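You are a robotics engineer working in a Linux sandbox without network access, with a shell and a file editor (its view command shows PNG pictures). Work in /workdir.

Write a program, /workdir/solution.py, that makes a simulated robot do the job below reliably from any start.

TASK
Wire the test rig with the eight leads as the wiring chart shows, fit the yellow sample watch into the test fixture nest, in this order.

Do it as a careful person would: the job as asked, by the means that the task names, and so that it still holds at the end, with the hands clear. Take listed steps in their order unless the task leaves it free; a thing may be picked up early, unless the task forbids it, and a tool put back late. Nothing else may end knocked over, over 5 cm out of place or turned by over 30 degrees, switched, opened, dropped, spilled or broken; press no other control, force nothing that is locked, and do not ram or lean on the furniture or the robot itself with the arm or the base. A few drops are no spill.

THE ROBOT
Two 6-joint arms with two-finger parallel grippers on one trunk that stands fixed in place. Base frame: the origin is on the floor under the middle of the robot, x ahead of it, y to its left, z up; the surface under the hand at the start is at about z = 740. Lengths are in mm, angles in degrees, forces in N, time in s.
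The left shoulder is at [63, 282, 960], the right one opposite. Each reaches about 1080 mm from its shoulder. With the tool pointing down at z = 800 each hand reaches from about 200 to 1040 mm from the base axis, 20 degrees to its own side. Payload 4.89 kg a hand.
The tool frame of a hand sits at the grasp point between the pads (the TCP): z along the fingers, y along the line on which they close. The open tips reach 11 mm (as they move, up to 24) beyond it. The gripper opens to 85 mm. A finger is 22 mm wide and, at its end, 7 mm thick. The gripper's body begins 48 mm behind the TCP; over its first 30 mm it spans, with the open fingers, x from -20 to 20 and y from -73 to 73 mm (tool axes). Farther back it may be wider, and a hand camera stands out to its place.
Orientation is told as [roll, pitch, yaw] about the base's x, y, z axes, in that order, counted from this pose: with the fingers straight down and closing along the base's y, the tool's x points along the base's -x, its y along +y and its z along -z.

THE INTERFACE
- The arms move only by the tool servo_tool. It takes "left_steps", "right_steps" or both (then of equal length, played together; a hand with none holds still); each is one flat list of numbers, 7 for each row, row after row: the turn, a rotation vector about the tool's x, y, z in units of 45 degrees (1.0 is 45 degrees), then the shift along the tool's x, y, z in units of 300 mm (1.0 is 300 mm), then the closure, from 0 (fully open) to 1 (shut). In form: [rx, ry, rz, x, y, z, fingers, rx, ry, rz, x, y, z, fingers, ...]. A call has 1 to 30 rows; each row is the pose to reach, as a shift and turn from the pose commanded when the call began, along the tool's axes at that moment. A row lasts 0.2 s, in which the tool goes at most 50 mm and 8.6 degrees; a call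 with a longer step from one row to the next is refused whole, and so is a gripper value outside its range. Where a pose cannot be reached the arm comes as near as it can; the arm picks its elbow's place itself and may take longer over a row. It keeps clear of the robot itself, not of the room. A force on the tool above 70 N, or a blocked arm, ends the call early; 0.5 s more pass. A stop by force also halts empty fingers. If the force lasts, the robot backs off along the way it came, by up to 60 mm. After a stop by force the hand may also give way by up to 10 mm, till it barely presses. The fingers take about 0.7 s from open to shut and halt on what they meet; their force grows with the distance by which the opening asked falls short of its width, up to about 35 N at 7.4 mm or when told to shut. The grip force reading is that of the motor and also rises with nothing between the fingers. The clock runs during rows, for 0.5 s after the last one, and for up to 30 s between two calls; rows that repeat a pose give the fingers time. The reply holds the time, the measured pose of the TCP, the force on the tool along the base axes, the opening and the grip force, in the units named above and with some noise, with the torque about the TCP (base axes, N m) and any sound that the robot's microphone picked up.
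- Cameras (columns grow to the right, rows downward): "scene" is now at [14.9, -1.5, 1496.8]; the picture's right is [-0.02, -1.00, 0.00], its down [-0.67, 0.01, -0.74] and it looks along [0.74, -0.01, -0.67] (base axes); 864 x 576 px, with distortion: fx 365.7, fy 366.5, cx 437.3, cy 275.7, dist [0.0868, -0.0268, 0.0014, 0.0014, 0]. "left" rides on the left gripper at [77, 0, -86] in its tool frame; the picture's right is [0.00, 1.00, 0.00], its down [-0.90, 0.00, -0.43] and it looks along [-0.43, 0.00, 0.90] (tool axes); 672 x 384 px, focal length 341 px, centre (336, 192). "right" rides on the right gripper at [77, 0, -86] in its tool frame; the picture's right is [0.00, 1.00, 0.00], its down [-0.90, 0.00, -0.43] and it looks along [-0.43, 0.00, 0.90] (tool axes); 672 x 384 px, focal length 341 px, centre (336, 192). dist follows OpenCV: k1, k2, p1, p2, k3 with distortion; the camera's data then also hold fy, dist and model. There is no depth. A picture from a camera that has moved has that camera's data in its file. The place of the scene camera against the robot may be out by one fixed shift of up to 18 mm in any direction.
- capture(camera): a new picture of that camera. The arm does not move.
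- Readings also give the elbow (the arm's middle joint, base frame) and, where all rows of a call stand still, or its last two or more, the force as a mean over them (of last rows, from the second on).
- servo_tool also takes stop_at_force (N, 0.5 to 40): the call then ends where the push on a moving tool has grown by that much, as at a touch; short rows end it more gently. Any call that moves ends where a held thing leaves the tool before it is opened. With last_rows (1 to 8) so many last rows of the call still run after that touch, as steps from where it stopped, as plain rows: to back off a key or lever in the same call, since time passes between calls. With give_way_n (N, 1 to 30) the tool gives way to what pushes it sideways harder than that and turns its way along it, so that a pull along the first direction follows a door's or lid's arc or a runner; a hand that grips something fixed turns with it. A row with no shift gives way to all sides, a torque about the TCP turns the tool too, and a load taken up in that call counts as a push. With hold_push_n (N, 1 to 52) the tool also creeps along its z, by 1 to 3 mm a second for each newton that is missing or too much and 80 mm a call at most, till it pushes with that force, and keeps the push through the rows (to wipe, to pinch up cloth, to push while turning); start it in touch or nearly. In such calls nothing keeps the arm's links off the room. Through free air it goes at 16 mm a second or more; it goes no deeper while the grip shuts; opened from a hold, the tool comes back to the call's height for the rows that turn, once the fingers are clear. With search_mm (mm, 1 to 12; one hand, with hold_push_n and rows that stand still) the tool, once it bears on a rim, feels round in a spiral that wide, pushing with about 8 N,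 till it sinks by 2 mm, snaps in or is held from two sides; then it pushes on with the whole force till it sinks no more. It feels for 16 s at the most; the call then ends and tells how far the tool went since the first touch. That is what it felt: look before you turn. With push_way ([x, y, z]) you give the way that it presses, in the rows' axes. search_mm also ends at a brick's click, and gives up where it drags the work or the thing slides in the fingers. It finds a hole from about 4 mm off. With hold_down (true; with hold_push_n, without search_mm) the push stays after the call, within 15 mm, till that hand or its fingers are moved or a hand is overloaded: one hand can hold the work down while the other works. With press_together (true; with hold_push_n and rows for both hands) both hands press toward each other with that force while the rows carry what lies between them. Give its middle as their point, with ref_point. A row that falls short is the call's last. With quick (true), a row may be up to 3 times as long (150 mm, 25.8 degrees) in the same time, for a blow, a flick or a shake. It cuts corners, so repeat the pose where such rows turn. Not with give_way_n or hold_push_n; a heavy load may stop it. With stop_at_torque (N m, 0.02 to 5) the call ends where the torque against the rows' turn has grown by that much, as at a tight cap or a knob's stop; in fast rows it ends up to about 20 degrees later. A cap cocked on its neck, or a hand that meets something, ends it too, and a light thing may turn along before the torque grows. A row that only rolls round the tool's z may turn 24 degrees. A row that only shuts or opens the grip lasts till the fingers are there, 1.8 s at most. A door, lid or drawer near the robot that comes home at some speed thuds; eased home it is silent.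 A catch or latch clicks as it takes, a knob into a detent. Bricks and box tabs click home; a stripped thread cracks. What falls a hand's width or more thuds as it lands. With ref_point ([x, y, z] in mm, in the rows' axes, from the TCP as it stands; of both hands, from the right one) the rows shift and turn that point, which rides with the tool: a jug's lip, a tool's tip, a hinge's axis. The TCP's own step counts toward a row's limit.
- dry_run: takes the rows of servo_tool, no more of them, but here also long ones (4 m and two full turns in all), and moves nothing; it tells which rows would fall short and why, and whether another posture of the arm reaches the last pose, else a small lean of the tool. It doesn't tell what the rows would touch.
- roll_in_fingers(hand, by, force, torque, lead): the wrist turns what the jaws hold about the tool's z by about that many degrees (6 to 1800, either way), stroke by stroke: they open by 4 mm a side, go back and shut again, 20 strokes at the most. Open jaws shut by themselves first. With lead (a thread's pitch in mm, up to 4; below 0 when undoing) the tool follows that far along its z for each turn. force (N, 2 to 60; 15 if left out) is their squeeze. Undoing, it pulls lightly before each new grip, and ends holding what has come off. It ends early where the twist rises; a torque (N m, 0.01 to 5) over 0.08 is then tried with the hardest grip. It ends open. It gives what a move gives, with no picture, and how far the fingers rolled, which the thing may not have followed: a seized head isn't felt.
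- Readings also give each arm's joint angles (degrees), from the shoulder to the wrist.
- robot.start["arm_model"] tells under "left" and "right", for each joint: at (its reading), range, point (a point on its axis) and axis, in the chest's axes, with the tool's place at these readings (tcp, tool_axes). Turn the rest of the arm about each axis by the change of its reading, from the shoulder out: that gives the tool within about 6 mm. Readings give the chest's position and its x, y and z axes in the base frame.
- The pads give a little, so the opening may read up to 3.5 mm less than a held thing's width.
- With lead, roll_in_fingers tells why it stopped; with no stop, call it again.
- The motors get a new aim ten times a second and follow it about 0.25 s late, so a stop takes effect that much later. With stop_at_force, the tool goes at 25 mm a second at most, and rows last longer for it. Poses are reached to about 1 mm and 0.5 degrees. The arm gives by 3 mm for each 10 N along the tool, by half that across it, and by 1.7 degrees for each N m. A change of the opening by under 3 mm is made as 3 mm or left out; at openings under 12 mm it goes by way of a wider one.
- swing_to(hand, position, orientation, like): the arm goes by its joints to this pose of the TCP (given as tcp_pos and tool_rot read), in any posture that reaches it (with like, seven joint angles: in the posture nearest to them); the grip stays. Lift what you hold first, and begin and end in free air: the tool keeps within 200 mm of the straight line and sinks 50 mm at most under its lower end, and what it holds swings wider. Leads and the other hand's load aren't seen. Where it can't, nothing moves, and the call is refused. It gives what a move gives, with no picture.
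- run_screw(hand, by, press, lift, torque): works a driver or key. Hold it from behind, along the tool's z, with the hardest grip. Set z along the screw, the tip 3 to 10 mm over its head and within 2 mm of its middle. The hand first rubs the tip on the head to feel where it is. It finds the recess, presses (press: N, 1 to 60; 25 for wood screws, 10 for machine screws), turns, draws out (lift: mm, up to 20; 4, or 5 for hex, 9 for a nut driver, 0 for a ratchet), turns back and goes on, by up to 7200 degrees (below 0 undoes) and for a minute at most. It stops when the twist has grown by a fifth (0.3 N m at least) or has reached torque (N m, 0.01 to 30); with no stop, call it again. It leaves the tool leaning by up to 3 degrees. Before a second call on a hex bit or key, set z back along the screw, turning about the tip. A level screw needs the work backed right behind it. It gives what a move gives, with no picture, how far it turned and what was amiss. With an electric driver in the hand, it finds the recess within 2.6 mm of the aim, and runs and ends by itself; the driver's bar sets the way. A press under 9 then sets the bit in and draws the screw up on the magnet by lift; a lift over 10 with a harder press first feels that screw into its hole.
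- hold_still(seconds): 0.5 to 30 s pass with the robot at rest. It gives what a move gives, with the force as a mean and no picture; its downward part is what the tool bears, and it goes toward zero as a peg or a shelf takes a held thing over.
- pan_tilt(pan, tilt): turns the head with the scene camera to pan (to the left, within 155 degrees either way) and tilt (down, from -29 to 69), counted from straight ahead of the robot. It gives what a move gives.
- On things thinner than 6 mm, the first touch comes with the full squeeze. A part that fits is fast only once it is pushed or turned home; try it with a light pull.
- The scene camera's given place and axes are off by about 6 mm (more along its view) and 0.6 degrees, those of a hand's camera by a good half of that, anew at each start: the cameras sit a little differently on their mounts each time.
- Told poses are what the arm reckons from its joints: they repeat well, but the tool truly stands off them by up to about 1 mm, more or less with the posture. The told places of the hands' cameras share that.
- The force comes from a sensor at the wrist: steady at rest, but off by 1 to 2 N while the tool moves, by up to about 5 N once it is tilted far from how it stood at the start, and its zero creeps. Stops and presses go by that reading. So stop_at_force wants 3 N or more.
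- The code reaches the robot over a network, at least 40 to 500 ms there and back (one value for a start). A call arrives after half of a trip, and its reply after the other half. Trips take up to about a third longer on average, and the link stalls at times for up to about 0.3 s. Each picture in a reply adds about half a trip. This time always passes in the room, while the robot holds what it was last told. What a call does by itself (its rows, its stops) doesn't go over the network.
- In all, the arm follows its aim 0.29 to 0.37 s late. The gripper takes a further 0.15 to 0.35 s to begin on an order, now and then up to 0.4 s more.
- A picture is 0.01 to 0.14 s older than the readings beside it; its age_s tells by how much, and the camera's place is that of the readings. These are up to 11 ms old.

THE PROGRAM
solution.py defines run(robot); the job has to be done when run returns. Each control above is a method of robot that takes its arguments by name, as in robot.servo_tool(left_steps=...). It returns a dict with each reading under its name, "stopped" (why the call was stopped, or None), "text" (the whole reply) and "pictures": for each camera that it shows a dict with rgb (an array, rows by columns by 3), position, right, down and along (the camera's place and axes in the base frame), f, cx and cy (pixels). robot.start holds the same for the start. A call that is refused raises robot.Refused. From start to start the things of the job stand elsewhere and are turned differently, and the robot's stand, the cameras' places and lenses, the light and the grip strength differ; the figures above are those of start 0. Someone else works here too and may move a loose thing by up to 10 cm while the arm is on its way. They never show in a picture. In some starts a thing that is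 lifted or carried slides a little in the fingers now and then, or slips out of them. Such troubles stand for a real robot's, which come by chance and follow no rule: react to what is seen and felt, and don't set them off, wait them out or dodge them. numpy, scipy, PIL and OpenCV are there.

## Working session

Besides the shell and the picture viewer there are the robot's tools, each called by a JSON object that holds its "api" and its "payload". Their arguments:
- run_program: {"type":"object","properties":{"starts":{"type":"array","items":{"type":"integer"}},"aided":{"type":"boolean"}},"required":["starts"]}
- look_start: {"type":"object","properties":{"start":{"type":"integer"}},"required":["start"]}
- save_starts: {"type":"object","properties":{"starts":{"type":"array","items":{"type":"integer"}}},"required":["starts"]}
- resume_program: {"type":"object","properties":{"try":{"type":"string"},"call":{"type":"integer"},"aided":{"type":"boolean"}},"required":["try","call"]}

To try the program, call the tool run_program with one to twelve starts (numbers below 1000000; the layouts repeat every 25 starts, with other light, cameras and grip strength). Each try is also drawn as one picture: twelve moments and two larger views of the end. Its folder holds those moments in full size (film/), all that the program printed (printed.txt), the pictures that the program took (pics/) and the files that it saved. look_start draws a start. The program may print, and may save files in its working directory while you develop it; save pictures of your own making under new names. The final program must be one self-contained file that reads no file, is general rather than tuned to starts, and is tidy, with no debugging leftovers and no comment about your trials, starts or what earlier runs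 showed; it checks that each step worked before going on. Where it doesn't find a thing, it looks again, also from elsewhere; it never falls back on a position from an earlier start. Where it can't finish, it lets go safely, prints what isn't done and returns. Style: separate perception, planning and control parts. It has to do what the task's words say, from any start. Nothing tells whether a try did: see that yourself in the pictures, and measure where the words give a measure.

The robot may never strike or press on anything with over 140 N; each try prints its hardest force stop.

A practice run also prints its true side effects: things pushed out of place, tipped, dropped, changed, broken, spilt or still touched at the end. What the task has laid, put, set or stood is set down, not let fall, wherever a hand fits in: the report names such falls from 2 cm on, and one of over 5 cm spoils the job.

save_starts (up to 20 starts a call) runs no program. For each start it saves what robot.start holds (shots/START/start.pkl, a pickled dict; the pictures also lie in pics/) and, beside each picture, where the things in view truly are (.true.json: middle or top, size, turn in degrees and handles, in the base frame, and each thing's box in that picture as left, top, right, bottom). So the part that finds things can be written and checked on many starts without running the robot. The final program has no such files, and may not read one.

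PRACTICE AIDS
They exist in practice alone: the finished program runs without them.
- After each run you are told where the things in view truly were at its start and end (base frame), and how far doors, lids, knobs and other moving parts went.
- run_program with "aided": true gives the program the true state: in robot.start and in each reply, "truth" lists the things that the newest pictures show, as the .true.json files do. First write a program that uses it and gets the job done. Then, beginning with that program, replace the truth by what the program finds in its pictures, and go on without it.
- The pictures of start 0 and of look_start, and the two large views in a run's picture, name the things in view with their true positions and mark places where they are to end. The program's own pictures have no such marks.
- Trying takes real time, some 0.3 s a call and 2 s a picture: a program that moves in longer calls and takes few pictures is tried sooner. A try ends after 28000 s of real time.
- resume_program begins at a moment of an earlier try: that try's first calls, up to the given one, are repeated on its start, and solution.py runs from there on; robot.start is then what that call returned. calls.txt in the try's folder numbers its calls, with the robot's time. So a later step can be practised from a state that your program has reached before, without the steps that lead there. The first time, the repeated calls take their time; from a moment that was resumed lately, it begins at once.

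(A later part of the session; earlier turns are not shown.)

View /workdir/tmp/m.png

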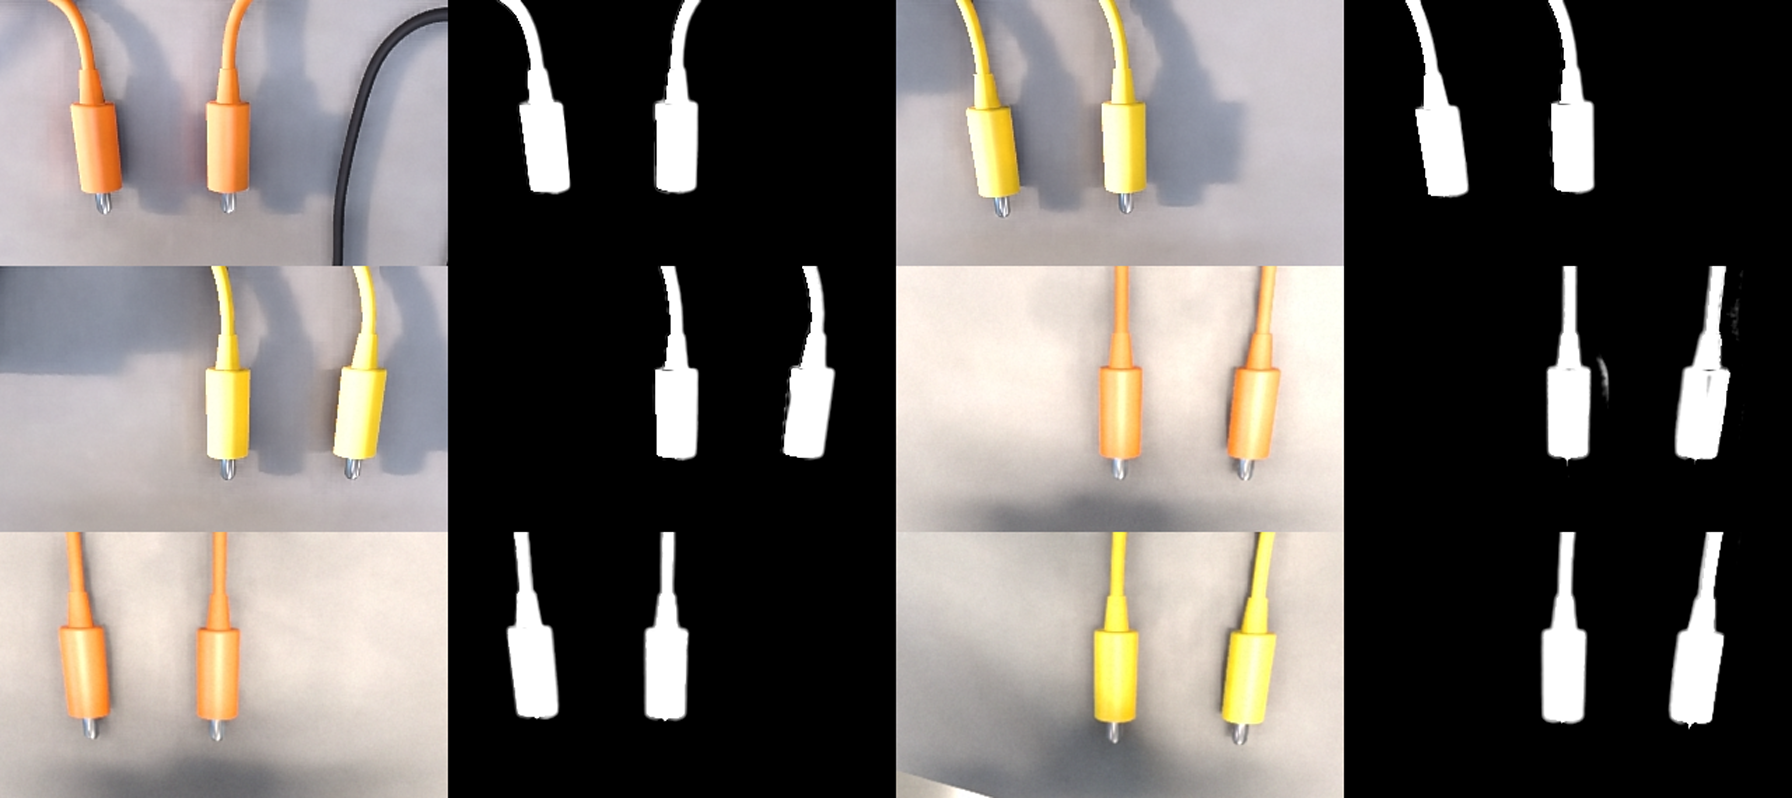

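```bash
cd /workdir && ls src dev && wc -l src/*.py && cat src/21_colour.py
```

```text
dev:
build.sh
charts.py
ends.py
explore_base.py
final.py
glare.py
held_data.py
held_data2.py
lay.py
levels.py
lg.py
lib.py
mk_resume.py
mkset.py
mont.py
pic.py
pitch.py
pushes.py
sim_plan.py
sum.py
t1.py
t10.py
t11.py
t12.py
t13.py
t2.py
t20.py
t21.py
t3.py
t4.py
t5.py
t6.py
t7.py
t8.py
t9.py
t_calposes.py
t_held.py
t_held2.py
t_held3.py
t_held4.py
t_held5.py
t_slide.py
t_sock.py
t_watch.py
tails.py
track.py
util.py
v_held.py
verify.py
watchplaces.py
x_collect.py
x_few.py
x_stall.py
x_w2.py
x_watch.py
xbase.py
zs.py

src:
00_head.py
05_debug.py
10_geometry.py
20_view.py
21_colour.py
22_rig.py
23_plugs.py
24_watch.py
25_bench.py
30_reach.py
31_plan.py
32_floor.py
33_order.py
34_watchplan.py
40_arm.py
50_work.py
60_job.py
    84 src/00_head.py
    18 src/05_debug.py
    84 src/10_geometry.py
    66 src/20_view.py
   186 src/21_colour.py
    92 src/22_rig.py
   200 src/23_plugs.py
   106 src/24_watch.py
   134 src/25_bench.py
    60 src/30_reach.py
   167 src/31_plan.py
   138 src/32_floor.py
    97 src/33_order.py
    56 src/34_watchplan.py
   131 src/40_arm.py
   476 src/50_work.py
   205 src/60_job.py
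  2300 total


# ---------------------------------------------------------------------------
# Perception: colours and outlines
# ---------------------------------------------------------------------------

HUES = {  # from, to and the usual saturation, against the bench's grey
    "red": (-25.0, 13.5, 0.75), "orange": (13.5, 39.0, 0.65), "yellow": (39.0, 85.0, 0.68),
    "green": (95.0, 175.0, 0.46), "blue": (-175.0, -116.0, 0.58), "purple": (-116.0, -45.0, 0.45),
}


def ramp(values, start, end):
    return np.clip((values - start) / (end - start), 0.0, 1.0).astype(np.float32)


class Colours:
    """How strongly each pixel of a view shows the colour of each lead."""

    def __init__(self, view, rig):
        self.view, self.scale = view, view.focal / (view.eye[2] - BENCH_HEIGHT)
        rows, columns = view.rgb.shape[:2]
        spots = view.at_height(grid(np.arange(rows), np.arange(columns))[..., ::-1], BENCH_HEIGHT)
        spots = apply(inverse(rig), spots)
        self.bench = (view.clear > 0.5) & (spots[..., 0] > BENCH_FRONT) & (spots[..., 0] < -4.0)
        self.bench &= np.abs(spots[..., 1]) < BENCH_HALF
        plain = self.bench if self.bench.mean() > 0.03 else view.clear > 0.5
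        tint = np.median(view.rgb[plain], axis=0)
        smooth = cv2.GaussianBlur(view.rgb, (0, 0), 0.7)
        self.clipped = ramp(smooth, 240.0, 251.0)
        smooth /= tint
        smooth += self.clipped * (smooth.max(-1, keepdims=True) - smooth)
        red, green, blue = np.moveaxis(smooth, -1, 0)
        warm, cold = red - (green + blue) / 2, (green - blue) * 0.866
        self.hue = np.degrees(np.arctan2(cold, warm))
        self.saturation = np.hypot(warm, cold) / np.maximum(smooth.max(-1), 0.45)
        self.yellowness = np.minimum(red, green) - blue
        light = smooth.mean(-1)
        level = self.bench_level(light, plain & (self.saturation < 0.15) & (light > 0.36))
        self.shade, self.darkness = light / level, -np.log(np.clip(smooth.max(-1) / level, 0.06, 1.1))
        self.brightest = np.clip(np.mean(250.0 / tint) / level, 1.12, 1.5)
        self.paints = {colour: self.plain_paint(colour) for colour in CHART}
        self.allow_for_glare()

    def bench_level(self, light, plain):
        """The bench's brightness all over the picture, shadows included."""
        weight = plain[::4, ::4].astype(np.float32)
        small = light[::4, ::4]
        filling = (cv2.GaussianBlur(small * weight, (0, 0), 4) + 1e-4) / (cv2.GaussianBlur(weight, (0, 0), 4) + 1e-4)
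        filled = np.clip(np.where(weight > 0, small, filling) * 128, 1, 255).astype(np.uint8)
        window = int(np.clip(5.5 * self.scale, 4, 20)) * 2 + 1
        level = cv2.GaussianBlur(cv2.medianBlur(filled, window).astype(np.float32), (0, 0), 1.5)
        return cv2.resize(level, light.shape[::-1]) / 128

    def plain_paint(self, colour):
        neutral = ramp(self.saturation, 0.32, 0.18)
        if colour == "white":
            return ramp((self.shade - 1) / (self.brightest - 1), 0.15, 0.8) * neutral
        if colour == "black":
            size = int(2.5 * self.scale) * 2 + 1
            gloss = cv2.getStructuringElement(cv2.MORPH_ELLIPSE, (size, size))
            return cv2.morphologyEx(ramp(self.darkness, 0.25, 0.7), cv2.MORPH_CLOSE, gloss) * neutral
        start, end, usual = HUES[colour]
        paint = ramp(self.saturation * (1.0 + 0.7 * self.clipped.max(-1)), 0.2 * usual, 0.9 * usual)
        return paint * ramp(self.hue, start - 3, start + 3) * ramp(self.hue, end + 3, end - 3)

    def allow_for_glare(self):
        """Glare bleaches orange to yellow and yellow to white; give such pixels the colour that borders them."""
        paints, glare = self.paints, self.clipped[..., 0]
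        yellowed = glare * ramp(self.saturation, 0.08, 0.18) * (np.abs(self.hue - 60.0) < 30.0)
        for bleached, doubt in ((yellowed, yellowed), (np.minimum(yellowed + glare * paints["white"], 1.0), 0.0)):
            near = {colour: cv2.GaussianBlur(ramp(sure, 0.4, 0.9), (0, 0), 2.8 * self.scale)
                    for colour, sure in (("orange", paints["orange"]), ("yellow", paints["yellow"] * (1.0 - doubt)))}
            claims = {colour: bleached * ramp(near[colour] / (sum(near.values()) + 0.01), 0.4, 0.6) for colour in near}
            claimed = sum(claims.values())
            for colour, claim in claims.items():
                paints[colour] = paints[colour] * (1.0 - claimed) + claim
        paints["white"] *= 1.0 - cv2.dilate(claimed, np.ones((3, 3)))

    def paint(self, colour):
        return self.paints[colour]

    def relief(self, colour):
        """An image that falls off at the edges of things of that colour."""
        if colour == "dark":
            return 1.0 - np.minimum(self.shade, 1.3)
        if colour == "not yellow":
            return -self.yellowness
        return self.darkness if colour == "black" else self.paint(colour)

    def shows(self, colour, points):
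        """The colour's strength at some points, and whether each is in view."""
        return self.view.sample(self.paint(colour), points), self.view.sees(points)


def outline(view, pose, pieces):
    """Points round a thing of convex pieces as a view shows it, with their outward directions.

    The points are in the thing's frame, the directions in the picture.
    """
    shadows = [view.project(apply(pose, piece)).astype(np.float32) for piece in pieces]
    hulls = [cv2.convexHull(shadow, returnPoints=False).ravel() for shadow in shadows]
    points, outward = [], []
    for index, (piece, shadow, hull) in enumerate(zip(pieces, shadows, hulls)):
        ring = np.append(hull, hull[0])
        sides = np.diff(shadow[ring], axis=0)
        lengths = np.append(0.0, np.cumsum(np.linalg.norm(sides, axis=1)))
        places = np.linspace(0.0, lengths[-1], int(np.clip(lengths[-1] / 2, 12, 90)), endpoint=False)
        rim = np.column_stack([np.interp(places, lengths, piece[ring, axis]) for axis in range(3)])
        along = sides[np.searchsorted(lengths, places, "right") - 1]
        normals = along[:, ::-1] * [1, -1] / np.linalg.norm(along, axis=1, keepdims=True)
        beyond = view.project(apply(pose, rim)) + 1.5 * normals
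        free = np.ones(len(rim), bool)
        for other in set(range(len(pieces))) - {index}:
            polygon = shadows[other][hulls[other]]
            free &= [cv2.pointPolygonTest(polygon, tuple(map(float, pixel)), True) < -0.5 for pixel in beyond]
        points.append(rim[free])
        outward.append(normals[free])
    return np.concatenate(points), np.concatenate(outward)


def find_edges(paint, pixels, outward, reach):
    """Where the paint ends along each outward direction, and how sharply."""
    offsets = np.arange(-reach - 1.5, reach + 1.6, 0.5)
    lines = (pixels[:, None] + offsets[:, None] * outward[:, None]).astype(np.float32)
    profile = cv2.remap(paint, lines[..., 0], lines[..., 1], cv2.INTER_LINEAR)
    drop = np.maximum(profile[:, :-6] - profile[:, 6:], 0.0)
    offsets = offsets[3:-3]
    best = offsets[np.argmax(drop * np.exp(-0.5 * (offsets / reach) ** 2), axis=1)]
    weights = drop ** 3 * (np.abs(offsets - best[:, None]) <= 1.5) + 1e-9
    found = (weights * offsets).sum(1) / weights.sum(1)
    return pixels + found[:, None] * outward, weights.max(1) ** (1 / 3)


def search_outline(picture, colour, pieces, pose, shifts, angles):
    """The pose among some shifts and turns whose outline runs best along the colour's edges, and how well."""
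    view, relief = picture.view, cv2.GaussianBlur(picture.relief(colour), (0, 0), 0.8)
    slopes = np.dstack([cv2.Sobel(relief, cv2.CV_32F, *order, scale=-0.125) for order in ((1, 0), (0, 1))])
    slopes /= np.linalg.norm(slopes, axis=-1, keepdims=True) + 0.06
    best = (pose, 0.0)
    for angle in angles:
        turned = pose @ frame(axes=turn(Z, angle))
        points, outward = outline(view, turned, pieces)
        points = apply(turned, points) + (shifts @ pose[:3, :3].T)[:, None]
        agreement = np.maximum((view.sample(slopes, points) * outward).sum(-1), 0.0) ** 2
        seen = view.sees(points)
        scores = (agreement * seen).sum(1) / np.maximum(seen.sum(1), 0.7 * seen.shape[1])
        if scores.max() > best[1]:
            best = (shifted(turned, pose[:3, :3] @ shifts[scores.argmax()]), float(scores.max()))
    return best


def fit_outline(pictures, colour, pieces, pose, spread, reaches=(3.0, 2.0)):
    """Move a thing till its outline lies on the edges of its colour in some pictures.

    The spread tells how far it may shift and turn along its own axes. Returns the pose
    and the share of the outline in view that found an edge.
    """
    values, spread = np.zeros(7), np.append(spread, 0.5)
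    for reach in reaches:
        marks = []
        for picture in pictures:
            view, placed = picture.view, pose @ small_frame(values)
            points, outward = outline(view, placed, pieces)
            seen = view.sees(apply(placed, points))
            if seen.sum() >= 8:
                points, outward = points[seen], outward[seen]
                pixels = view.project(apply(placed, points))
                edges, sharpness = find_edges(picture.relief(colour), pixels, outward, reach)
                marks.append((view, points, outward, edges, ramp(sharpness, 0.08, 0.35)))
        if not marks:
            return pose, 0.0

        def misses(trial):
            moved = pose @ small_frame(trial)
            return np.concatenate([((view.project(apply(moved, points)) - edges) * outward).sum(1) + trial[6]
                                   for view, points, outward, edges, _ in marks])

        trust = np.concatenate([mark[4] for mark in marks])
        for _ in range(3):
            now = misses(values)
            slopes = np.column_stack([(misses(values + 0.01 * step) - now) / 0.01 for step in np.eye(7)])
            weights = trust / (1 + (now / (0.4 * reach)) ** 2) / 1.5 ** 2
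            values = values - np.linalg.solve(slopes.T @ (slopes * weights[:, None]) + np.diag(spread ** -2.0),
                                              slopes.T @ (weights * now) + values / spread ** 2)
    return pose @ small_frame(values), float(np.mean(trust * (np.abs(misses(values)) < 1.3)))
```

```bash
cd /workdir && diff -r tmp/src_v4/src src; cat dev/build.sh dev/final.py
```

```text
diff -r tmp/src_v4/src/21_colour.py src/21_colour.py
29c29,32
<         smooth = cv2.GaussianBlur(view.rgb, (0, 0), 0.7) / tint
---
>         smooth = cv2.GaussianBlur(view.rgb, (0, 0), 0.7)
>         self.clipped = ramp(smooth, 240.0, 251.0)
>         smooth /= tint
>         smooth += self.clipped * (smooth.max(-1, keepdims=True) - smooth)
39c42,43
<         self.paints = {}
---
>         self.paints = {colour: self.plain_paint(colour) for colour in CHART}
>         self.allow_for_glare()
50a55,79
>     def plain_paint(self, colour):
>         neutral = ramp(self.saturation, 0.32, 0.18)
>         if colour == "white":
>             return ramp((self.shade - 1) / (self.brightest - 1), 0.15, 0.8) * neutral
>         if colour == "black":
>             size = int(2.5 * self.scale) * 2 + 1
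>             gloss = cv2.getStructuringElement(cv2.MORPH_ELLIPSE, (size, size))
>             return cv2.morphologyEx(ramp(self.darkness, 0.25, 0.7), cv2.MORPH_CLOSE, gloss) * neutral
>         start, end, usual = HUES[colour]
>         paint = ramp(self.saturation * (1.0 + 0.7 * self.clipped.max(-1)), 0.2 * usual, 0.9 * usual)
>         return paint * ramp(self.hue, start - 3, start + 3) * ramp(self.hue, end + 3, end - 3)
> 
>     def allow_for_glare(self):
>         """Glare bleaches orange to yellow and yellow to white; give such pixels the colour that borders them."""
>         paints, glare = self.paints, self.clipped[..., 0]
>         yellowed = glare * ramp(self.saturation, 0.08, 0.18) * (np.abs(self.hue - 60.0) < 30.0)
>         for bleached, doubt in ((yellowed, yellowed), (np.minimum(yellowed + glare * paints["white"], 1.0), 0.0)):
>             near = {colour: cv2.GaussianBlur(ramp(sure, 0.4, 0.9), (0, 0), 2.8 * self.scale)
>                     for colour, sure in (("orange", paints["orange"]), ("yellow", paints["yellow"] * (1.0 - doubt)))}
>             claims = {colour: bleached * ramp(near[colour] / (sum(near.values()) + 0.01), 0.4, 0.6) for colour in near}
>             claimed = sum(claims.values())
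>             for colour, claim in claims.items():
>                 paints[colour] = paints[colour] * (1.0 - claimed) + claim
>         paints["white"] *= 1.0 - cv2.dilate(claimed, np.ones((3, 3)))
> 
52,64d80
<         if colour not in self.paints:
<             neutral = ramp(self.saturation, 0.32, 0.18)
<             if colour == "white":
<                 paint = ramp((self.shade - 1) / (self.brightest - 1), 0.15, 0.8) * neutral
<             elif colour == "black":
<                 size = int(2.5 * self.scale) * 2 + 1
<                 gloss = cv2.getStructuringElement(cv2.MORPH_ELLIPSE, (size, size))
<                 paint = cv2.morphologyEx(ramp(self.darkness, 0.25, 0.7), cv2.MORPH_CLOSE, gloss) * neutral
<             else:
<                 start, end, usual = HUES[colour]
<                 paint = ramp(self.saturation, 0.2 * usual, 0.9 * usual)
<                 paint *= ramp(self.hue, start - 3, start + 3) * ramp(self.hue, end + 3, end - 3)
<             self.paints[colour] = paint
diff -r tmp/src_v4/src/31_plan.py src/31_plan.py
126a127
>     elsewhere = sum(other.colour == plug.colour for other, _ in room.bench.setbacks) - len(failed)
131c132
<             cost += 2.0 - 3.0 * len(failed)
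---
>             cost += 1.0 + max(elsewhere - 1, 0) * 3.0 - len(failed) * 3.0
diff -r tmp/src_v4/src/50_work.py src/50_work.py
86,87c86,88
<         """Look at a plug from right above; return it as now seen, with the picture."""
<         for _ in range(3):
---
>         """Look at a plug from right above, from other sides if need be; return it as now seen, with the picture."""
>         asides = [0.0, 70.0, -70.0, 180.0]
>         for _ in range(len(asides)):
89c90
<             first = plug.heading + (grasp.twist if grasp else 0.0)
---
>             first = plug.heading + (grasp.twist if grasp else 0.0) + asides[0]
99c100,101
<                 break
---
>                 asides.pop(0)
>                 continue
#!/bin/bash
# usage: build.sh [extra files]  -> solution.py
cd /workdir; cat src/[0-9]*.py "$@" > solution.py; python3 -m py_compile solution.py && rm -rf __pycache__
"""Build the final solution.py from src without the debug parts."""
import ast, glob, re, collections
text=''.join(open(f).read() for f in sorted(glob.glob('/workdir/src/[0-9]*.py')) if '05_debug' not in f)
out=[]
for l in text.splitlines():
    t=l.strip()
    if t.endswith('# log') or re.match(r'(if .*: )?log(_cover)?\(',t): continue
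    out.append(l.rstrip())
text='\n'.join(out)+'\n'
text=re.sub(r'\n{4,}','\n\n\n',text)
text=re.sub(r'\n\n\n(    )',r'\n\n\1',text)
text=re.sub(r'([^\n])\n\n(# -{70,}\n# [^\n]*\n# -{70,})',r'\1\n\n\n\2',text)
open('/workdir/solution.py','w').write(text)
tree=ast.parse(text)
words=collections.Counter(re.findall(r'[A-Za-z_]\w*',text))
for n in ast.walk(tree):
    names=[]
    if isinstance(n,(ast.FunctionDef,ast.ClassDef)): names=[n.name]
    if isinstance(n,ast.Name) and isinstance(n.ctx,ast.Store): names=[n.id]
    if isinstance(n,ast.Attribute) and isinstance(n.ctx,ast.Store): names=[n.attr]
    if isinstance(n,ast.alias): names=[n.asname or n.name]
    for x in names:
        if words[x]<2 and not x.startswith('__') and x!='run': print('unused',x)
    if isinstance(n,ast.FunctionDef):
        loads={m.id for m in ast.walk(n) if isinstance(m,ast.Name) and isinstance(m.ctx,ast.Load)}
        for m in ast.walk(n):
            if isinstance(m,ast.Name) and isinstance(m.ctx,ast.Store) and m.id not in loads and m.id!='_': print('unused local',n.name,m.id)
        for a in n.args.args:
            if a.arg not in loads and a.arg!='self': print('unused arg',n.name,a.arg)
for i,l in enumerate(text.splitlines(),1):
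    if len(l)>120: print(i,len(l),l.strip()[:150])
print(len(text.splitlines()),'lines', [w for w in ('log(','np.save','OBSERVE','open(','truth') if re.search(r'(?<![.\w])'+re.escape(w),text)])
```

```bash
cd /workdir && python3 dev/final.py && ./dev/build.sh && wc -l solution.py
```

```text
2245 lines []
2300 solution.py
```

{"api": "run_program", "payload": {"starts": [7000,7014,8050,8044,8061,8111,8028,8033,8026,8009,8019,8053]}}

```text
start 7000: the program ran to its end; ended at 1502 s after 629 calls; force stops 0; side effects: none; picture: runs/053_start7000/film.png
truly, at the start (base frame, mm): red lead middle [840.0, 303.0, 744.0]; red plug middle [753.0, 372.0, 747.0], turned -97.0 degrees; red plug middle [748.0, 329.0, 747.0], turned -97.0 degrees; black lead middle [763.0, 65.0, 743.0]; black plug middle [657.0, 88.0, 747.0], turned -91.0 degrees; black plug middle [656.0, 44.0, 747.0], turned -91.0 degrees; yellow lead middle [778.0, 366.0, 743.0]; yellow plug middle [675.0, 370.0, 747.0], turned -92.0 degrees; yellow plug middle [674.0, 326.0, 747.0], turned -92.0 degrees; orange lead middle [868.0, 170.0, 743.0]; orange plug middle [795.0, 175.0, 747.0], turned -86.0 degrees; orange plug middle [797.0, 131.0, 747.0], turned -86.0 degrees; blue lead middle [788.0, -214.0, 743.0]; blue plug middle [687.0, -169.0, 747.0], turned -103.0 degrees; blue plug middle [677.0, -212.0, 747.0], turned -103.0 degrees; white lead middle [797.0, -19.0, 743.0]
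truly, at the end (base frame, mm): red lead middle [789.0, 360.0, 752.0]; red plug middle [886.0, 271.0, 770.0], turned 90.0 degrees; red plug middle [886.0, 422.0, 770.0], turned 90.0 degrees; black lead middle [807.0, 251.0, 758.0]; black plug middle [886.0, 119.0, 770.0], turned 90.0 degrees; black plug middle [886.0, 380.0, 770.0], turned 90.0 degrees; yellow lead middle [808.0, 202.0, 757.0]; yellow plug middle [886.0, 77.0, 770.0], turned 90.0 degrees; yellow plug middle [886.0, 338.0, 770.0], turned 90.0 degrees; orange lead middle [808.0, 185.0, 753.0]; orange plug middle [886.0, 161.0, 770.0], turned 90.0 degrees; orange plug middle [886.0, 229.0, 770.0], turned 90.0 degrees; blue lead middle [792.0, -61.0, 753.0]; blue plug middle [888.0, -159.0, 770.0], turned 90.0 degrees; blue plug middle [888.0, 35.0, 770.0], turned 90.0 degrees; white lead middle [792.0, -102.0, 755.0]
All eight leads are wired and the watch is in its nest.

start 7014: the program ran to its end; ended at 1636 s after 662 calls; force stops 0; side effects: none; picture: runs/053_start7014/film.png
truly, at the start (base frame, mm): red lead middle [852.0, 226.0, 743.0]; red plug middle [765.0, 268.0, 747.0], turned -82.0 degrees; red plug middle [771.0, 224.0, 747.0], turned -82.0 degrees; black lead middle [849.0, -26.0, 744.0]; black plug middle [764.0, 23.0, 747.0], turned -107.0 degrees; black plug middle [752.0, -19.0, 747.0], turned -107.0 degrees; yellow lead middle [783.0, 388.0, 743.0]; yellow plug middle [672.0, 393.0, 747.0], turned -72.0 degrees; yellow plug middle [686.0, 351.0, 747.0], turned -72.0 degrees; orange lead middle [773.0, 153.0, 743.0]; orange plug middle [665.0, 171.0, 747.0], turned -88.0 degrees; orange plug middle [667.0, 127.0, 747.0], turned -88.0 degrees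; blue lead middle [851.0, -300.0, 746.0]; blue plug middle [766.0, -248.0, 747.0], turned -109.0 degrees; blue plug middle [752.0, -290.0, 747.0], turned -109.0 degrees; white lead middle [769.0, -19.0, 743.0]
truly, at the end (base frame, mm): red lead middle [804.0, 313.0, 752.0]; red plug middle [886.0, 221.0, 770.0], turned 90.0 degrees; red plug middle [886.0, 372.0, 770.0], turned 90.0 degrees; black lead middle [809.0, 198.0, 756.0]; black plug middle [886.0, 69.0, 770.0], turned 89.0 degrees; black plug middle [886.0, 330.0, 770.0], turned 90.0 degrees; yellow lead middle [807.0, 158.0, 757.0]; yellow plug middle [886.0, 27.0, 770.0], turned 90.0 degrees; yellow plug middle [886.0, 288.0, 770.0], turned 90.0 degrees; orange lead middle [783.0, 138.0, 751.0]; orange plug middle [886.0, 111.0, 770.0], turned 90.0 degrees; orange plug middle [886.0, 179.0, 770.0], turned 90.0 degrees; blue lead middle [797.0, -117.0, 752.0]; blue plug middle [888.0, -209.0, 770.0], turned 90.0 degrees; blue plug middle [888.0, -15.0, 770.0], turned 90.0 degrees; white lead middle [791.0, -152.0, 754.0]
All eight leads are wired and the watch is in its nest.

start 8050: the program ran to its end; ended at 1526 s after 665 calls; force stops 0; side effects: none; picture: runs/053_start8050/film.png
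truly, at the start (base frame, mm): red lead middle [840.0, 303.0, 744.0]; red plug middle [753.0, 372.0, 747.0], turned -97.0 degrees; red plug middle [748.0, 329.0, 747.0], turned -97.0 degrees; black lead middle [763.0, 65.0, 743.0]; black plug middle [657.0, 88.0, 747.0], turned -91.0 degrees; black plug middle [656.0, 44.0, 747.0], turned -91.0 degrees; yellow lead middle [778.0, 366.0, 743.0]; yellow plug middle [675.0, 370.0, 747.0], turned -92.0 degrees; yellow plug middle [674.0, 326.0, 747.0], turned -92.0 degrees; orange lead middle [868.0, 170.0, 743.0]; orange plug middle [795.0, 175.0, 747.0], turned -86.0 degrees; orange plug middle [797.0, 131.0, 747.0], turned -86.0 degrees; blue lead middle [788.0, -214.0, 743.0]; blue plug middle [687.0, -169.0, 747.0], turned -103.0 degrees; blue plug middle [677.0, -212.0, 747.0], turned -103.0 degrees; white lead middle [797.0, -19.0, 743.0]
truly, at the end (base frame, mm): red lead middle [789.0, 357.0, 752.0]; red plug middle [886.0, 271.0, 770.0], turned 90.0 degrees; red plug middle [886.0, 422.0, 770.0], turned 90.0 degrees; black lead middle [808.0, 250.0, 754.0]; black plug middle [886.0, 119.0, 770.0], turned 89.0 degrees; black plug middle [886.0, 380.0, 770.0], turned 91.0 degrees; yellow lead middle [808.0, 204.0, 757.0]; yellow plug middle [886.0, 77.0, 770.0], turned 90.0 degrees; yellow plug middle [886.0, 338.0, 770.0], turned 90.0 degrees; orange lead middle [810.0, 181.0, 752.0]; orange plug middle [886.0, 161.0, 770.0], turned 90.0 degrees; orange plug middle [886.0, 229.0, 770.0], turned 90.0 degrees; blue lead middle [792.0, -62.0, 753.0]; blue plug middle [888.0, -159.0, 770.0], turned 90.0 degrees; blue plug middle [888.0, 35.0, 770.0], turned 90.0 degrees; white lead middle [792.0, -102.0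, 755.0]
All eight leads are wired and the watch is in its nest.

start 8044: the program ran to its end; ended at 1556 s after 637 calls; force stops 0; side effects: none; picture: runs/053_start8044/film.png
truly, at the start (base frame, mm): red lead middle [790.0, 216.0, 743.0]; red plug middle [682.0, 229.0, 747.0], turned -85.0 degrees; red plug middle [686.0, 185.0, 747.0], turned -85.0 degrees; black lead middle [858.0, 48.0, 777.0]; black plug middle [760.0, 65.0, 747.0], turned -82.0 degrees; black plug middle [766.0, 22.0, 747.0], turned -82.0 degrees; yellow lead middle [764.0, 332.0, 743.0]; yellow plug middle [656.0, 313.0, 747.0], turned -69.0 degrees; yellow plug middle [672.0, 272.0, 747.0], turned -69.0 degrees; orange lead middle [777.0, 63.0, 743.0]; orange plug middle [678.0, 110.0, 747.0], turned -104.0 degrees; orange plug middle [668.0, 67.0, 747.0], turned -104.0 degrees; blue lead middle [789.0, -258.0, 743.0]; blue plug middle [686.0, -216.0, 747.0], turned -101.0 degrees; blue plug middle [678.0, -260.0, 747.0], turned -101.0 degrees; white lead middle [837.0, -70.0, 748.0]
truly, at the end (base frame, mm): red lead middle [786.0, 294.0, 755.0]; red plug middle [886.0, 221.0, 770.0], turned 90.0 degrees; red plug middle [886.0, 372.0, 770.0], turned 90.0 degrees; black lead middle [809.0, 202.0, 752.0]; black plug middle [886.0, 69.0, 770.0], turned 90.0 degrees; black plug middle [886.0, 330.0, 770.0], turned 91.0 degrees; yellow lead middle [807.0, 158.0, 758.0]; yellow plug middle [886.0, 27.0, 770.0], turned 90.0 degrees; yellow plug middle [886.0, 288.0, 770.0], turned 90.0 degrees; orange lead middle [782.0, 150.0, 753.0]; orange plug middle [886.0, 111.0, 770.0], turned 90.0 degrees; orange plug middle [886.0, 179.0, 770.0], turned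 90.0 degrees; blue lead middle [792.0, -111.0, 753.0]; blue plug middle [888.0, -209.0, 770.0], turned 90.0 degrees; blue plug middle [888.0, -15.0, 770.0], turned 90.0 degrees; white lead middle [820.0, -152.0, 755.0]
All eight leads are wired and the watch is in its nest.

start 8061: the program ran to its end; ended at 1721 s after 658 calls; force stops 0; side effects: none; picture: runs/053_start8061/film.png
truly, at the start (base frame, mm): red lead middle [872.0, 235.0, 743.0]; red plug middle [804.0, 229.0, 747.0], turned -80.0 degrees; red plug middle [811.0, 185.0, 747.0], turned -80.0 degrees; black lead middle [870.0, 12.0, 743.0]; black plug middle [811.0, -20.0, 747.0], turned -96.0 degrees; black plug middle [807.0, -64.0, 747.0], turned -96.0 degrees; yellow lead middle [832.0, 388.0, 743.0]; yellow plug middle [728.0, 411.0, 747.0], turned -59.0 degrees; yellow plug middle [751.0, 373.0, 747.0], turned -59.0 degrees; orange lead middle [762.0, 163.0, 743.0]; orange plug middle [653.0, 164.0, 747.0], turned -79.0 degrees; orange plug middle [662.0, 121.0, 747.0], turned -79.0 degrees; blue lead middle [822.0, -210.0, 743.0]; blue plug middle [711.0, -219.0, 747.0], turned -73.0 degrees; blue plug middle [724.0, -261.0, 747.0], turned -73.0 degrees; white lead middle [774.0, -48.0, 743.0]
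truly, at the end (base frame, mm): red lead middle [808.0, 291.0, 753.0]; red plug middle [886.0, 221.0, 770.0], turned 89.0 degrees; red plug middle [886.0, 372.0, 770.0], turned 90.0 degrees; black lead middle [812.0, 193.0, 758.0]; black plug middle [886.0, 69.0, 770.0], turned 89.0 degrees; black plug middle [886.0, 330.0, 770.0], turned 90.0 degrees; yellow lead middle [809.0, 161.0, 754.0]; yellow plug middle [886.0, 27.0, 770.0], turned 90.0 degrees; yellow plug middle [886.0, 288.0, 770.0], turned 91.0 degrees; orange lead middle [782.0, 153.0, 755.0]; orange plug middle [886.0, 111.0, 770.0], turned 90.0 degrees; orange plug middle [886.0, 179.0, 770.0], turned 90.0 degrees; blue lead middle [792.0, -111.0, 754.0]; blue plug middle [888.0, -209.0, 770.0], turned 90.0 degrees; blue plug middle [888.0, -15.0, 770.0], turned 90.0 degrees; white lead middle [793.0, -146.0, 753.0]
All eight leads are wired and the watch is in its nest.

start 8111: the program ran to its end; ended at 1730 s after 662 calls; force stops 0; side effects: none; picture: runs/053_start8111/film.png
truly, at the start (base frame, mm): red lead middle [872.0, 235.0, 743.0]; red plug middle [804.0, 229.0, 747.0], turned -80.0 degrees; red plug middle [811.0, 185.0, 747.0], turned -80.0 degrees; black lead middle [870.0, 12.0, 743.0]; black plug middle [811.0, -20.0, 747.0], turned -96.0 degrees; black plug middle [807.0, -64.0, 747.0], turned -96.0 degrees; yellow lead middle [832.0, 388.0, 743.0]; yellow plug middle [728.0, 411.0, 747.0], turned -59.0 degrees; yellow plug middle [751.0, 373.0, 747.0], turned -59.0 degrees; orange lead middle [762.0, 163.0, 743.0]; orange plug middle [653.0, 164.0, 747.0], turned -79.0 degrees; orange plug middle [662.0, 121.0, 747.0], turned -79.0 degrees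; blue lead middle [822.0, -210.0, 743.0]; blue plug middle [711.0, -219.0, 747.0], turned -73.0 degrees; blue plug middle [724.0, -261.0, 747.0], turned -73.0 degrees; white lead middle [774.0, -48.0, 743.0]
truly, at the end (base frame, mm): red lead middle [808.0, 290.0, 754.0]; red plug middle [886.0, 221.0, 770.0], turned 90.0 degrees; red plug middle [886.0, 372.0, 770.0], turned 91.0 degrees; black lead middle [812.0, 193.0, 758.0]; black plug middle [886.0, 69.0, 770.0], turned 90.0 degrees; black plug middle [886.0, 330.0, 770.0], turned 90.0 degrees; yellow lead middle [809.0, 161.0, 754.0]; yellow plug middle [886.0, 27.0, 770.0], turned 90.0 degrees; yellow plug middle [886.0, 288.0, 770.0], turned 90.0 degrees; orange lead middle [782.0, 153.0, 755.0]; orange plug middle [886.0, 111.0, 770.0], turned 90.0 degrees; orange plug middle [886.0, 179.0, 770.0], turned 90.0 degrees; blue lead middle [792.0, -113.0, 755.0]; blue plug middle [888.0, -209.0, 770.0], turned 90.0 degrees; blue plug middle [888.0, -15.0, 770.0], turned 90.0 degrees; white lead middle [793.0, -145.0, 753.0]
All eight leads are wired and the watch is in its nest.

start 8028: the program ran to its end; ended at 1952 s after 694 calls; force stops 0; side effects: none; picture: runs/053_start8028/film.png
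truly, at the start (base frame, mm): red lead middle [861.0, 259.0, 758.0]; red plug middle [781.0, 212.0, 747.0], turned -67.0 degrees; red plug middle [798.0, 172.0, 747.0], turned -67.0 degrees; black lead middle [865.0, -16.0, 751.0]; black plug middle [784.0, -18.0, 747.0], turned -70.0 degrees; black plug middle [799.0, -60.0, 747.0], turned -70.0 degrees; yellow lead middle [800.0, 300.0, 743.0]; yellow plug middle [691.0, 306.0, 747.0], turned -82.0 degrees; yellow plug middle [697.0, 263.0, 747.0], turned -82.0 degrees; orange lead middle [825.0, 120.0, 743.0]; orange plug middle [724.0, 79.0, 747.0], turned -56.0 degrees; orange plug middle [748.0, 43.0, 747.0], turned -56.0 degrees; blue lead middle [778.0, -372.0, 743.0]; blue plug middle [696.0, -297.0, 747.0], turned -121.0 degrees; blue plug middle [673.0, -335.0, 747.0], turned -121.0 degrees; white lead middle [779.0, -71.0, 743.0]
truly, at the end (base frame, mm): red lead middle [804.0, 215.0, 765.0]; red plug middle [886.0, 171.0, 770.0], turned 89.0 degrees; red plug middle [886.0, 322.0, 770.0], turned 90.0 degrees; black lead middle [807.0, 154.0, 762.0]; black plug middle [886.0, 19.0, 770.0], turned 89.0 degrees; black plug middle [886.0, 280.0, 770.0], turned 91.0 degrees; yellow lead middle [808.0, 106.0, 758.0]; yellow plug middle [886.0, -23.0, 770.0], turned 90.0 degrees; yellow plug middle [886.0, 238.0, 770.0], turned 90.0 degrees; orange lead middle [782.0, 102.0, 752.0]; orange plug middle [886.0, 61.0, 770.0], turned 90.0 degrees; orange plug middle [886.0, 129.0, 770.0], turned 90.0 degrees; blue lead middle [793.0, -166.0, 756.0]; blue plug middle [888.0, -259.0, 770.0], turned 90.0 degrees; blue plug middle [888.0, -65.0, 770.0], turned 90.0 degrees; white lead middle [792.0, -205.0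, 754.0]
All eight leads are wired and the watch is in its nest.

start 8033: the program ran to its end; ended at 1545 s after 641 calls; force stops 0; side effects: none; picture: runs/053_start8033/film.png
truly, at the start (base frame, mm): red lead middle [848.0, 228.0, 743.0]; red plug middle [749.0, 237.0, 747.0], turned -77.0 degrees; red plug middle [759.0, 194.0, 747.0], turned -77.0 degrees; black lead middle [852.0, 28.0, 744.0]; black plug middle [770.0, 78.0, 747.0], turned -108.0 degrees; black plug middle [757.0, 36.0, 747.0], turned -108.0 degrees; yellow lead middle [766.0, 269.0, 743.0]; yellow plug middle [679.0, 277.0, 747.0], turned -116.0 degrees; yellow plug middle [660.0, 238.0, 747.0], turned -116.0 degrees; orange lead middle [800.0, 138.0, 743.0]; orange plug middle [694.0, 163.0, 747.0], turned -92.0 degrees; orange plug middle [693.0, 119.0, 747.0], turned -92.0 degrees; blue lead middle [784.0, -273.0, 743.0]; blue plug middle [683.0, -229.0, 747.0], turned -102.0 degrees; blue plug middle [673.0, -272.0, 747.0], turned -102.0 degrees; white lead middle [770.0, -5.0, 743.0]
truly, at the end (base frame, mm): red lead middle [792.0, 304.0, 752.0]; red plug middle [886.0, 221.0, 770.0], turned 90.0 degrees; red plug middle [886.0, 372.0, 770.0], turned 90.0 degrees; black lead middle [812.0, 198.0, 752.0]; black plug middle [886.0, 69.0, 770.0], turned 90.0 degrees; black plug middle [886.0, 330.0, 770.0], turned 90.0 degrees; yellow lead middle [811.0, 152.0, 755.0]; yellow plug middle [886.0, 27.0, 770.0], turned 90.0 degrees; yellow plug middle [886.0, 288.0, 770.0], turned 91.0 degrees; orange lead middle [782.0, 139.0, 754.0]; orange plug middle [886.0, 111.0, 770.0], turned 90.0 degrees; orange plug middle [886.0, 179.0, 770.0], turned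 90.0 degrees; blue lead middle [792.0, -111.0, 754.0]; blue plug middle [888.0, -209.0, 770.0], turned 90.0 degrees; blue plug middle [888.0, -15.0, 770.0], turned 90.0 degrees; white lead middle [792.0, -155.0, 753.0]
All eight leads are wired and the watch is in its nest.

start 8026: the program ran to its end; ended at 72 s after 44 calls; force stops 0; side effects: none; picture: runs/053_start8026/film.png
truly, at the start (base frame, mm): red lead middle [769.0, 302.0, 743.0]; red plug middle [677.0, 341.0, 747.0], turned -115.0 degrees; red plug middle [658.0, 301.0, 747.0], turned -115.0 degrees; black lead middle [844.0, 143.0, 743.0]; black plug middle [745.0, 169.0, 747.0], turned -79.0 degrees; black plug middle [753.0, 126.0, 747.0], turned -79.0 degrees; yellow lead middle [858.0, 403.0, 743.0]; yellow plug middle [786.0, 368.0, 747.0], turned -89.0 degrees; yellow plug middle [787.0, 324.0, 747.0], turned -89.0 degrees; orange lead middle [833.0, 243.0, 744.0]; orange plug middle [728.0, 265.0, 747.0], turned -72.0 degrees; orange plug middle [741.0, 223.0, 747.0], turned -72.0 degrees; blue lead middle [826.0, -151.0, 743.0]; blue plug middle [716.0, -128.0, 747.0], turned -83.0 degrees; blue plug middle [721.0, -172.0, 747.0], turned -83.0 degrees; white lead middle [844.0, 2.0, 744.0]
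truly, at the end (base frame, mm): red lead middle [769.0, 302.0, 743.0]; red plug middle [677.0, 341.0, 747.0], turned -115.0 degrees; red plug middle [658.0, 301.0, 747.0], turned -115.0 degrees; black lead middle [844.0, 143.0, 743.0]; black plug middle [745.0, 169.0, 747.0], turned -79.0 degrees; black plug middle [753.0, 126.0, 747.0], turned -79.0 degrees; yellow lead middle [858.0, 403.0, 743.0]; yellow plug middle [786.0, 368.0, 747.0], turned -89.0 degrees; yellow plug middle [787.0, 324.0, 747.0], turned -89.0 degrees; orange lead middle [833.0, 243.0, 744.0]; orange plug middle [728.0, 265.0, 747.0], turned -72.0 degrees; orange plug middle [741.0, 223.0, 747.0], turned -72.0 degrees; blue lead middle [826.0, -151.0, 743.0]; blue plug middle [716.0, -128.0, 747.0], turned -83.0 degrees; blue plug middle [721.0, -172.0, 747.0], turned -83.0 degrees; white lead middle [844.0, 2.0, 744.0]
Stopped: the right camera could not be matched to the sockets
Not done: supply +; meter in; supply -; fixture bat-; supply 5 V; fixture chg; meter out; fixture bat+; logger data; fixture data; logger clk; fixture clk; tester out; fixture mic; tester in; fixture spk; its nest

start 8009: the program ran to its end; ended at 1782 s after 639 calls; force stops 0; side effects: none; picture: runs/053_start8009/film.png
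truly, at the start (base frame, mm): red lead middle [860.0, 227.0, 743.0]; red plug middle [790.0, 262.0, 747.0], turned -116.0 degrees; red plug middle [771.0, 223.0, 747.0], turned -116.0 degrees; black lead middle [854.0, 138.0, 747.0]; black plug middle [768.0, 173.0, 747.0], turned -98.0 degrees; black plug middle [761.0, 130.0, 747.0], turned -98.0 degrees; yellow lead middle [795.0, 383.0, 743.0]; yellow plug middle [685.0, 399.0, 747.0], turned -75.0 degrees; yellow plug middle [696.0, 357.0, 747.0], turned -75.0 degrees; orange lead middle [769.0, 45.0, 743.0]; orange plug middle [690.0, 121.0, 747.0], turned -122.0 degrees; orange plug middle [667.0, 83.0, 747.0], turned -122.0 degrees; blue lead middle [854.0, -265.0, 743.0]; blue plug middle [760.0, -252.0, 747.0], turned -89.0 degrees; blue plug middle [761.0, -296.0, 747.0], turned -89.0 degrees; white lead middle [846.0, -57.0, 743.0]
truly, at the end (base frame, mm): red lead middle [799.0, 287.0, 753.0]; red plug middle [886.0, 221.0, 770.0], turned 90.0 degrees; red plug middle [886.0, 372.0, 770.0], turned 90.0 degrees; black lead middle [812.0, 198.0, 752.0]; black plug middle [886.0, 69.0, 770.0], turned 90.0 degrees; black plug middle [886.0, 330.0, 770.0], turned 90.0 degrees; yellow lead middle [809.0, 159.0, 754.0]; yellow plug middle [886.0, 27.0, 770.0], turned 90.0 degrees; yellow plug middle [886.0, 288.0, 770.0], turned 90.0 degrees; orange lead middle [782.0, 140.0, 754.0]; orange plug middle [886.0, 111.0, 770.0], turned 90.0 degrees; orange plug middle [886.0, 179.0, 770.0], turned 90.0 degrees; blue lead middle [797.0, -111.0, 752.0]; blue plug middle [888.0, -209.0, 770.0], turned 90.0 degrees; blue plug middle [888.0, -15.0, 770.0], turned 90.0 degrees; white lead middle [798.0, -142.0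, 750.0]
All eight leads are wired and the watch is in its nest.

start 8019: the program ran to its end; ended at 1824 s after 650 calls; force stops 0; side effects: none; picture: runs/053_start8019/film.png
truly, at the start (base frame, mm): red lead middle [790.0, 216.0, 743.0]; red plug middle [682.0, 229.0, 747.0], turned -85.0 degrees; red plug middle [686.0, 185.0, 747.0], turned -85.0 degrees; black lead middle [858.0, 48.0, 777.0]; black plug middle [760.0, 65.0, 747.0], turned -82.0 degrees; black plug middle [766.0, 22.0, 747.0], turned -82.0 degrees; yellow lead middle [764.0, 332.0, 743.0]; yellow plug middle [656.0, 313.0, 747.0], turned -69.0 degrees; yellow plug middle [672.0, 272.0, 747.0], turned -69.0 degrees; orange lead middle [777.0, 63.0, 743.0]; orange plug middle [678.0, 110.0, 747.0], turned -104.0 degrees; orange plug middle [668.0, 67.0, 747.0], turned -104.0 degrees; blue lead middle [789.0, -258.0, 743.0]; blue plug middle [686.0, -216.0, 747.0], turned -101.0 degrees; blue plug middle [678.0, -260.0, 747.0], turned -101.0 degrees; white lead middle [837.0, -70.0, 748.0]
truly, at the end (base frame, mm): red lead middle [786.0, 294.0, 755.0]; red plug middle [886.0, 221.0, 770.0], turned 90.0 degrees; red plug middle [886.0, 372.0, 770.0], turned 90.0 degrees; black lead middle [809.0, 203.0, 753.0]; black plug middle [886.0, 69.0, 770.0], turned 90.0 degrees; black plug middle [886.0, 330.0, 770.0], turned 90.0 degrees; yellow lead middle [807.0, 158.0, 758.0]; yellow plug middle [886.0, 27.0, 770.0], turned 89.0 degrees; yellow plug middle [886.0, 288.0, 770.0], turned 90.0 degrees; orange lead middle [782.0, 150.0, 753.0]; orange plug middle [886.0, 111.0, 770.0], turned 90.0 degrees; orange plug middle [886.0, 179.0, 770.0], turned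 90.0 degrees; blue lead middle [793.0, -111.0, 753.0]; blue plug middle [888.0, -209.0, 770.0], turned 90.0 degrees; blue plug middle [888.0, -15.0, 770.0], turned 90.0 degrees; white lead middle [820.0, -153.0, 755.0]
All eight leads are wired and the watch is in its nest.

start 8053: the program ran to its end; ended at 1544 s after 637 calls; force stops 0; side effects: none; picture: runs/053_start8053/film.png
truly, at the start (base frame, mm): red lead middle [861.0, 259.0, 758.0]; red plug middle [781.0, 212.0, 747.0], turned -67.0 degrees; red plug middle [798.0, 172.0, 747.0], turned -67.0 degrees; black lead middle [865.0, -16.0, 751.0]; black plug middle [784.0, -18.0, 747.0], turned -70.0 degrees; black plug middle [799.0, -60.0, 747.0], turned -70.0 degrees; yellow lead middle [800.0, 300.0, 743.0]; yellow plug middle [691.0, 306.0, 747.0], turned -82.0 degrees; yellow plug middle [697.0, 263.0, 747.0], turned -82.0 degrees; orange lead middle [825.0, 120.0, 743.0]; orange plug middle [724.0, 79.0, 747.0], turned -56.0 degrees; orange plug middle [748.0, 43.0, 747.0], turned -56.0 degrees; blue lead middle [778.0, -372.0, 743.0]; blue plug middle [696.0, -297.0, 747.0], turned -121.0 degrees; blue plug middle [673.0, -335.0, 747.0], turned -121.0 degrees; white lead middle [779.0, -71.0, 743.0]
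truly, at the end (base frame, mm): red lead middle [789.0, 235.0, 758.0]; red plug middle [886.0, 171.0, 770.0], turned 90.0 degrees; red plug middle [886.0, 322.0, 770.0], turned 90.0 degrees; black lead middle [813.0, 148.0, 759.0]; black plug middle [886.0, 19.0, 770.0], turned 90.0 degrees; black plug middle [886.0, 280.0, 770.0], turned 90.0 degrees; yellow lead middle [807.0, 108.0, 756.0]; yellow plug middle [886.0, -23.0, 770.0], turned 89.0 degrees; yellow plug middle [886.0, 238.0, 770.0], turned 91.0 degrees; orange lead middle [783.0, 88.0, 751.0]; orange plug middle [886.0, 61.0, 770.0], turned 90.0 degrees; orange plug middle [886.0, 129.0, 770.0], turned 90.0 degrees; blue lead middle [792.0, -162.0, 754.0]; blue plug middle [888.0, -259.0, 770.0], turned 90.0 degrees; blue plug middle [888.0, -65.0, 770.0], turned 90.0 degrees; white lead middle [792.0, -202.0, 755.0]
All eight leads are wired and the watch is in its nest.
```

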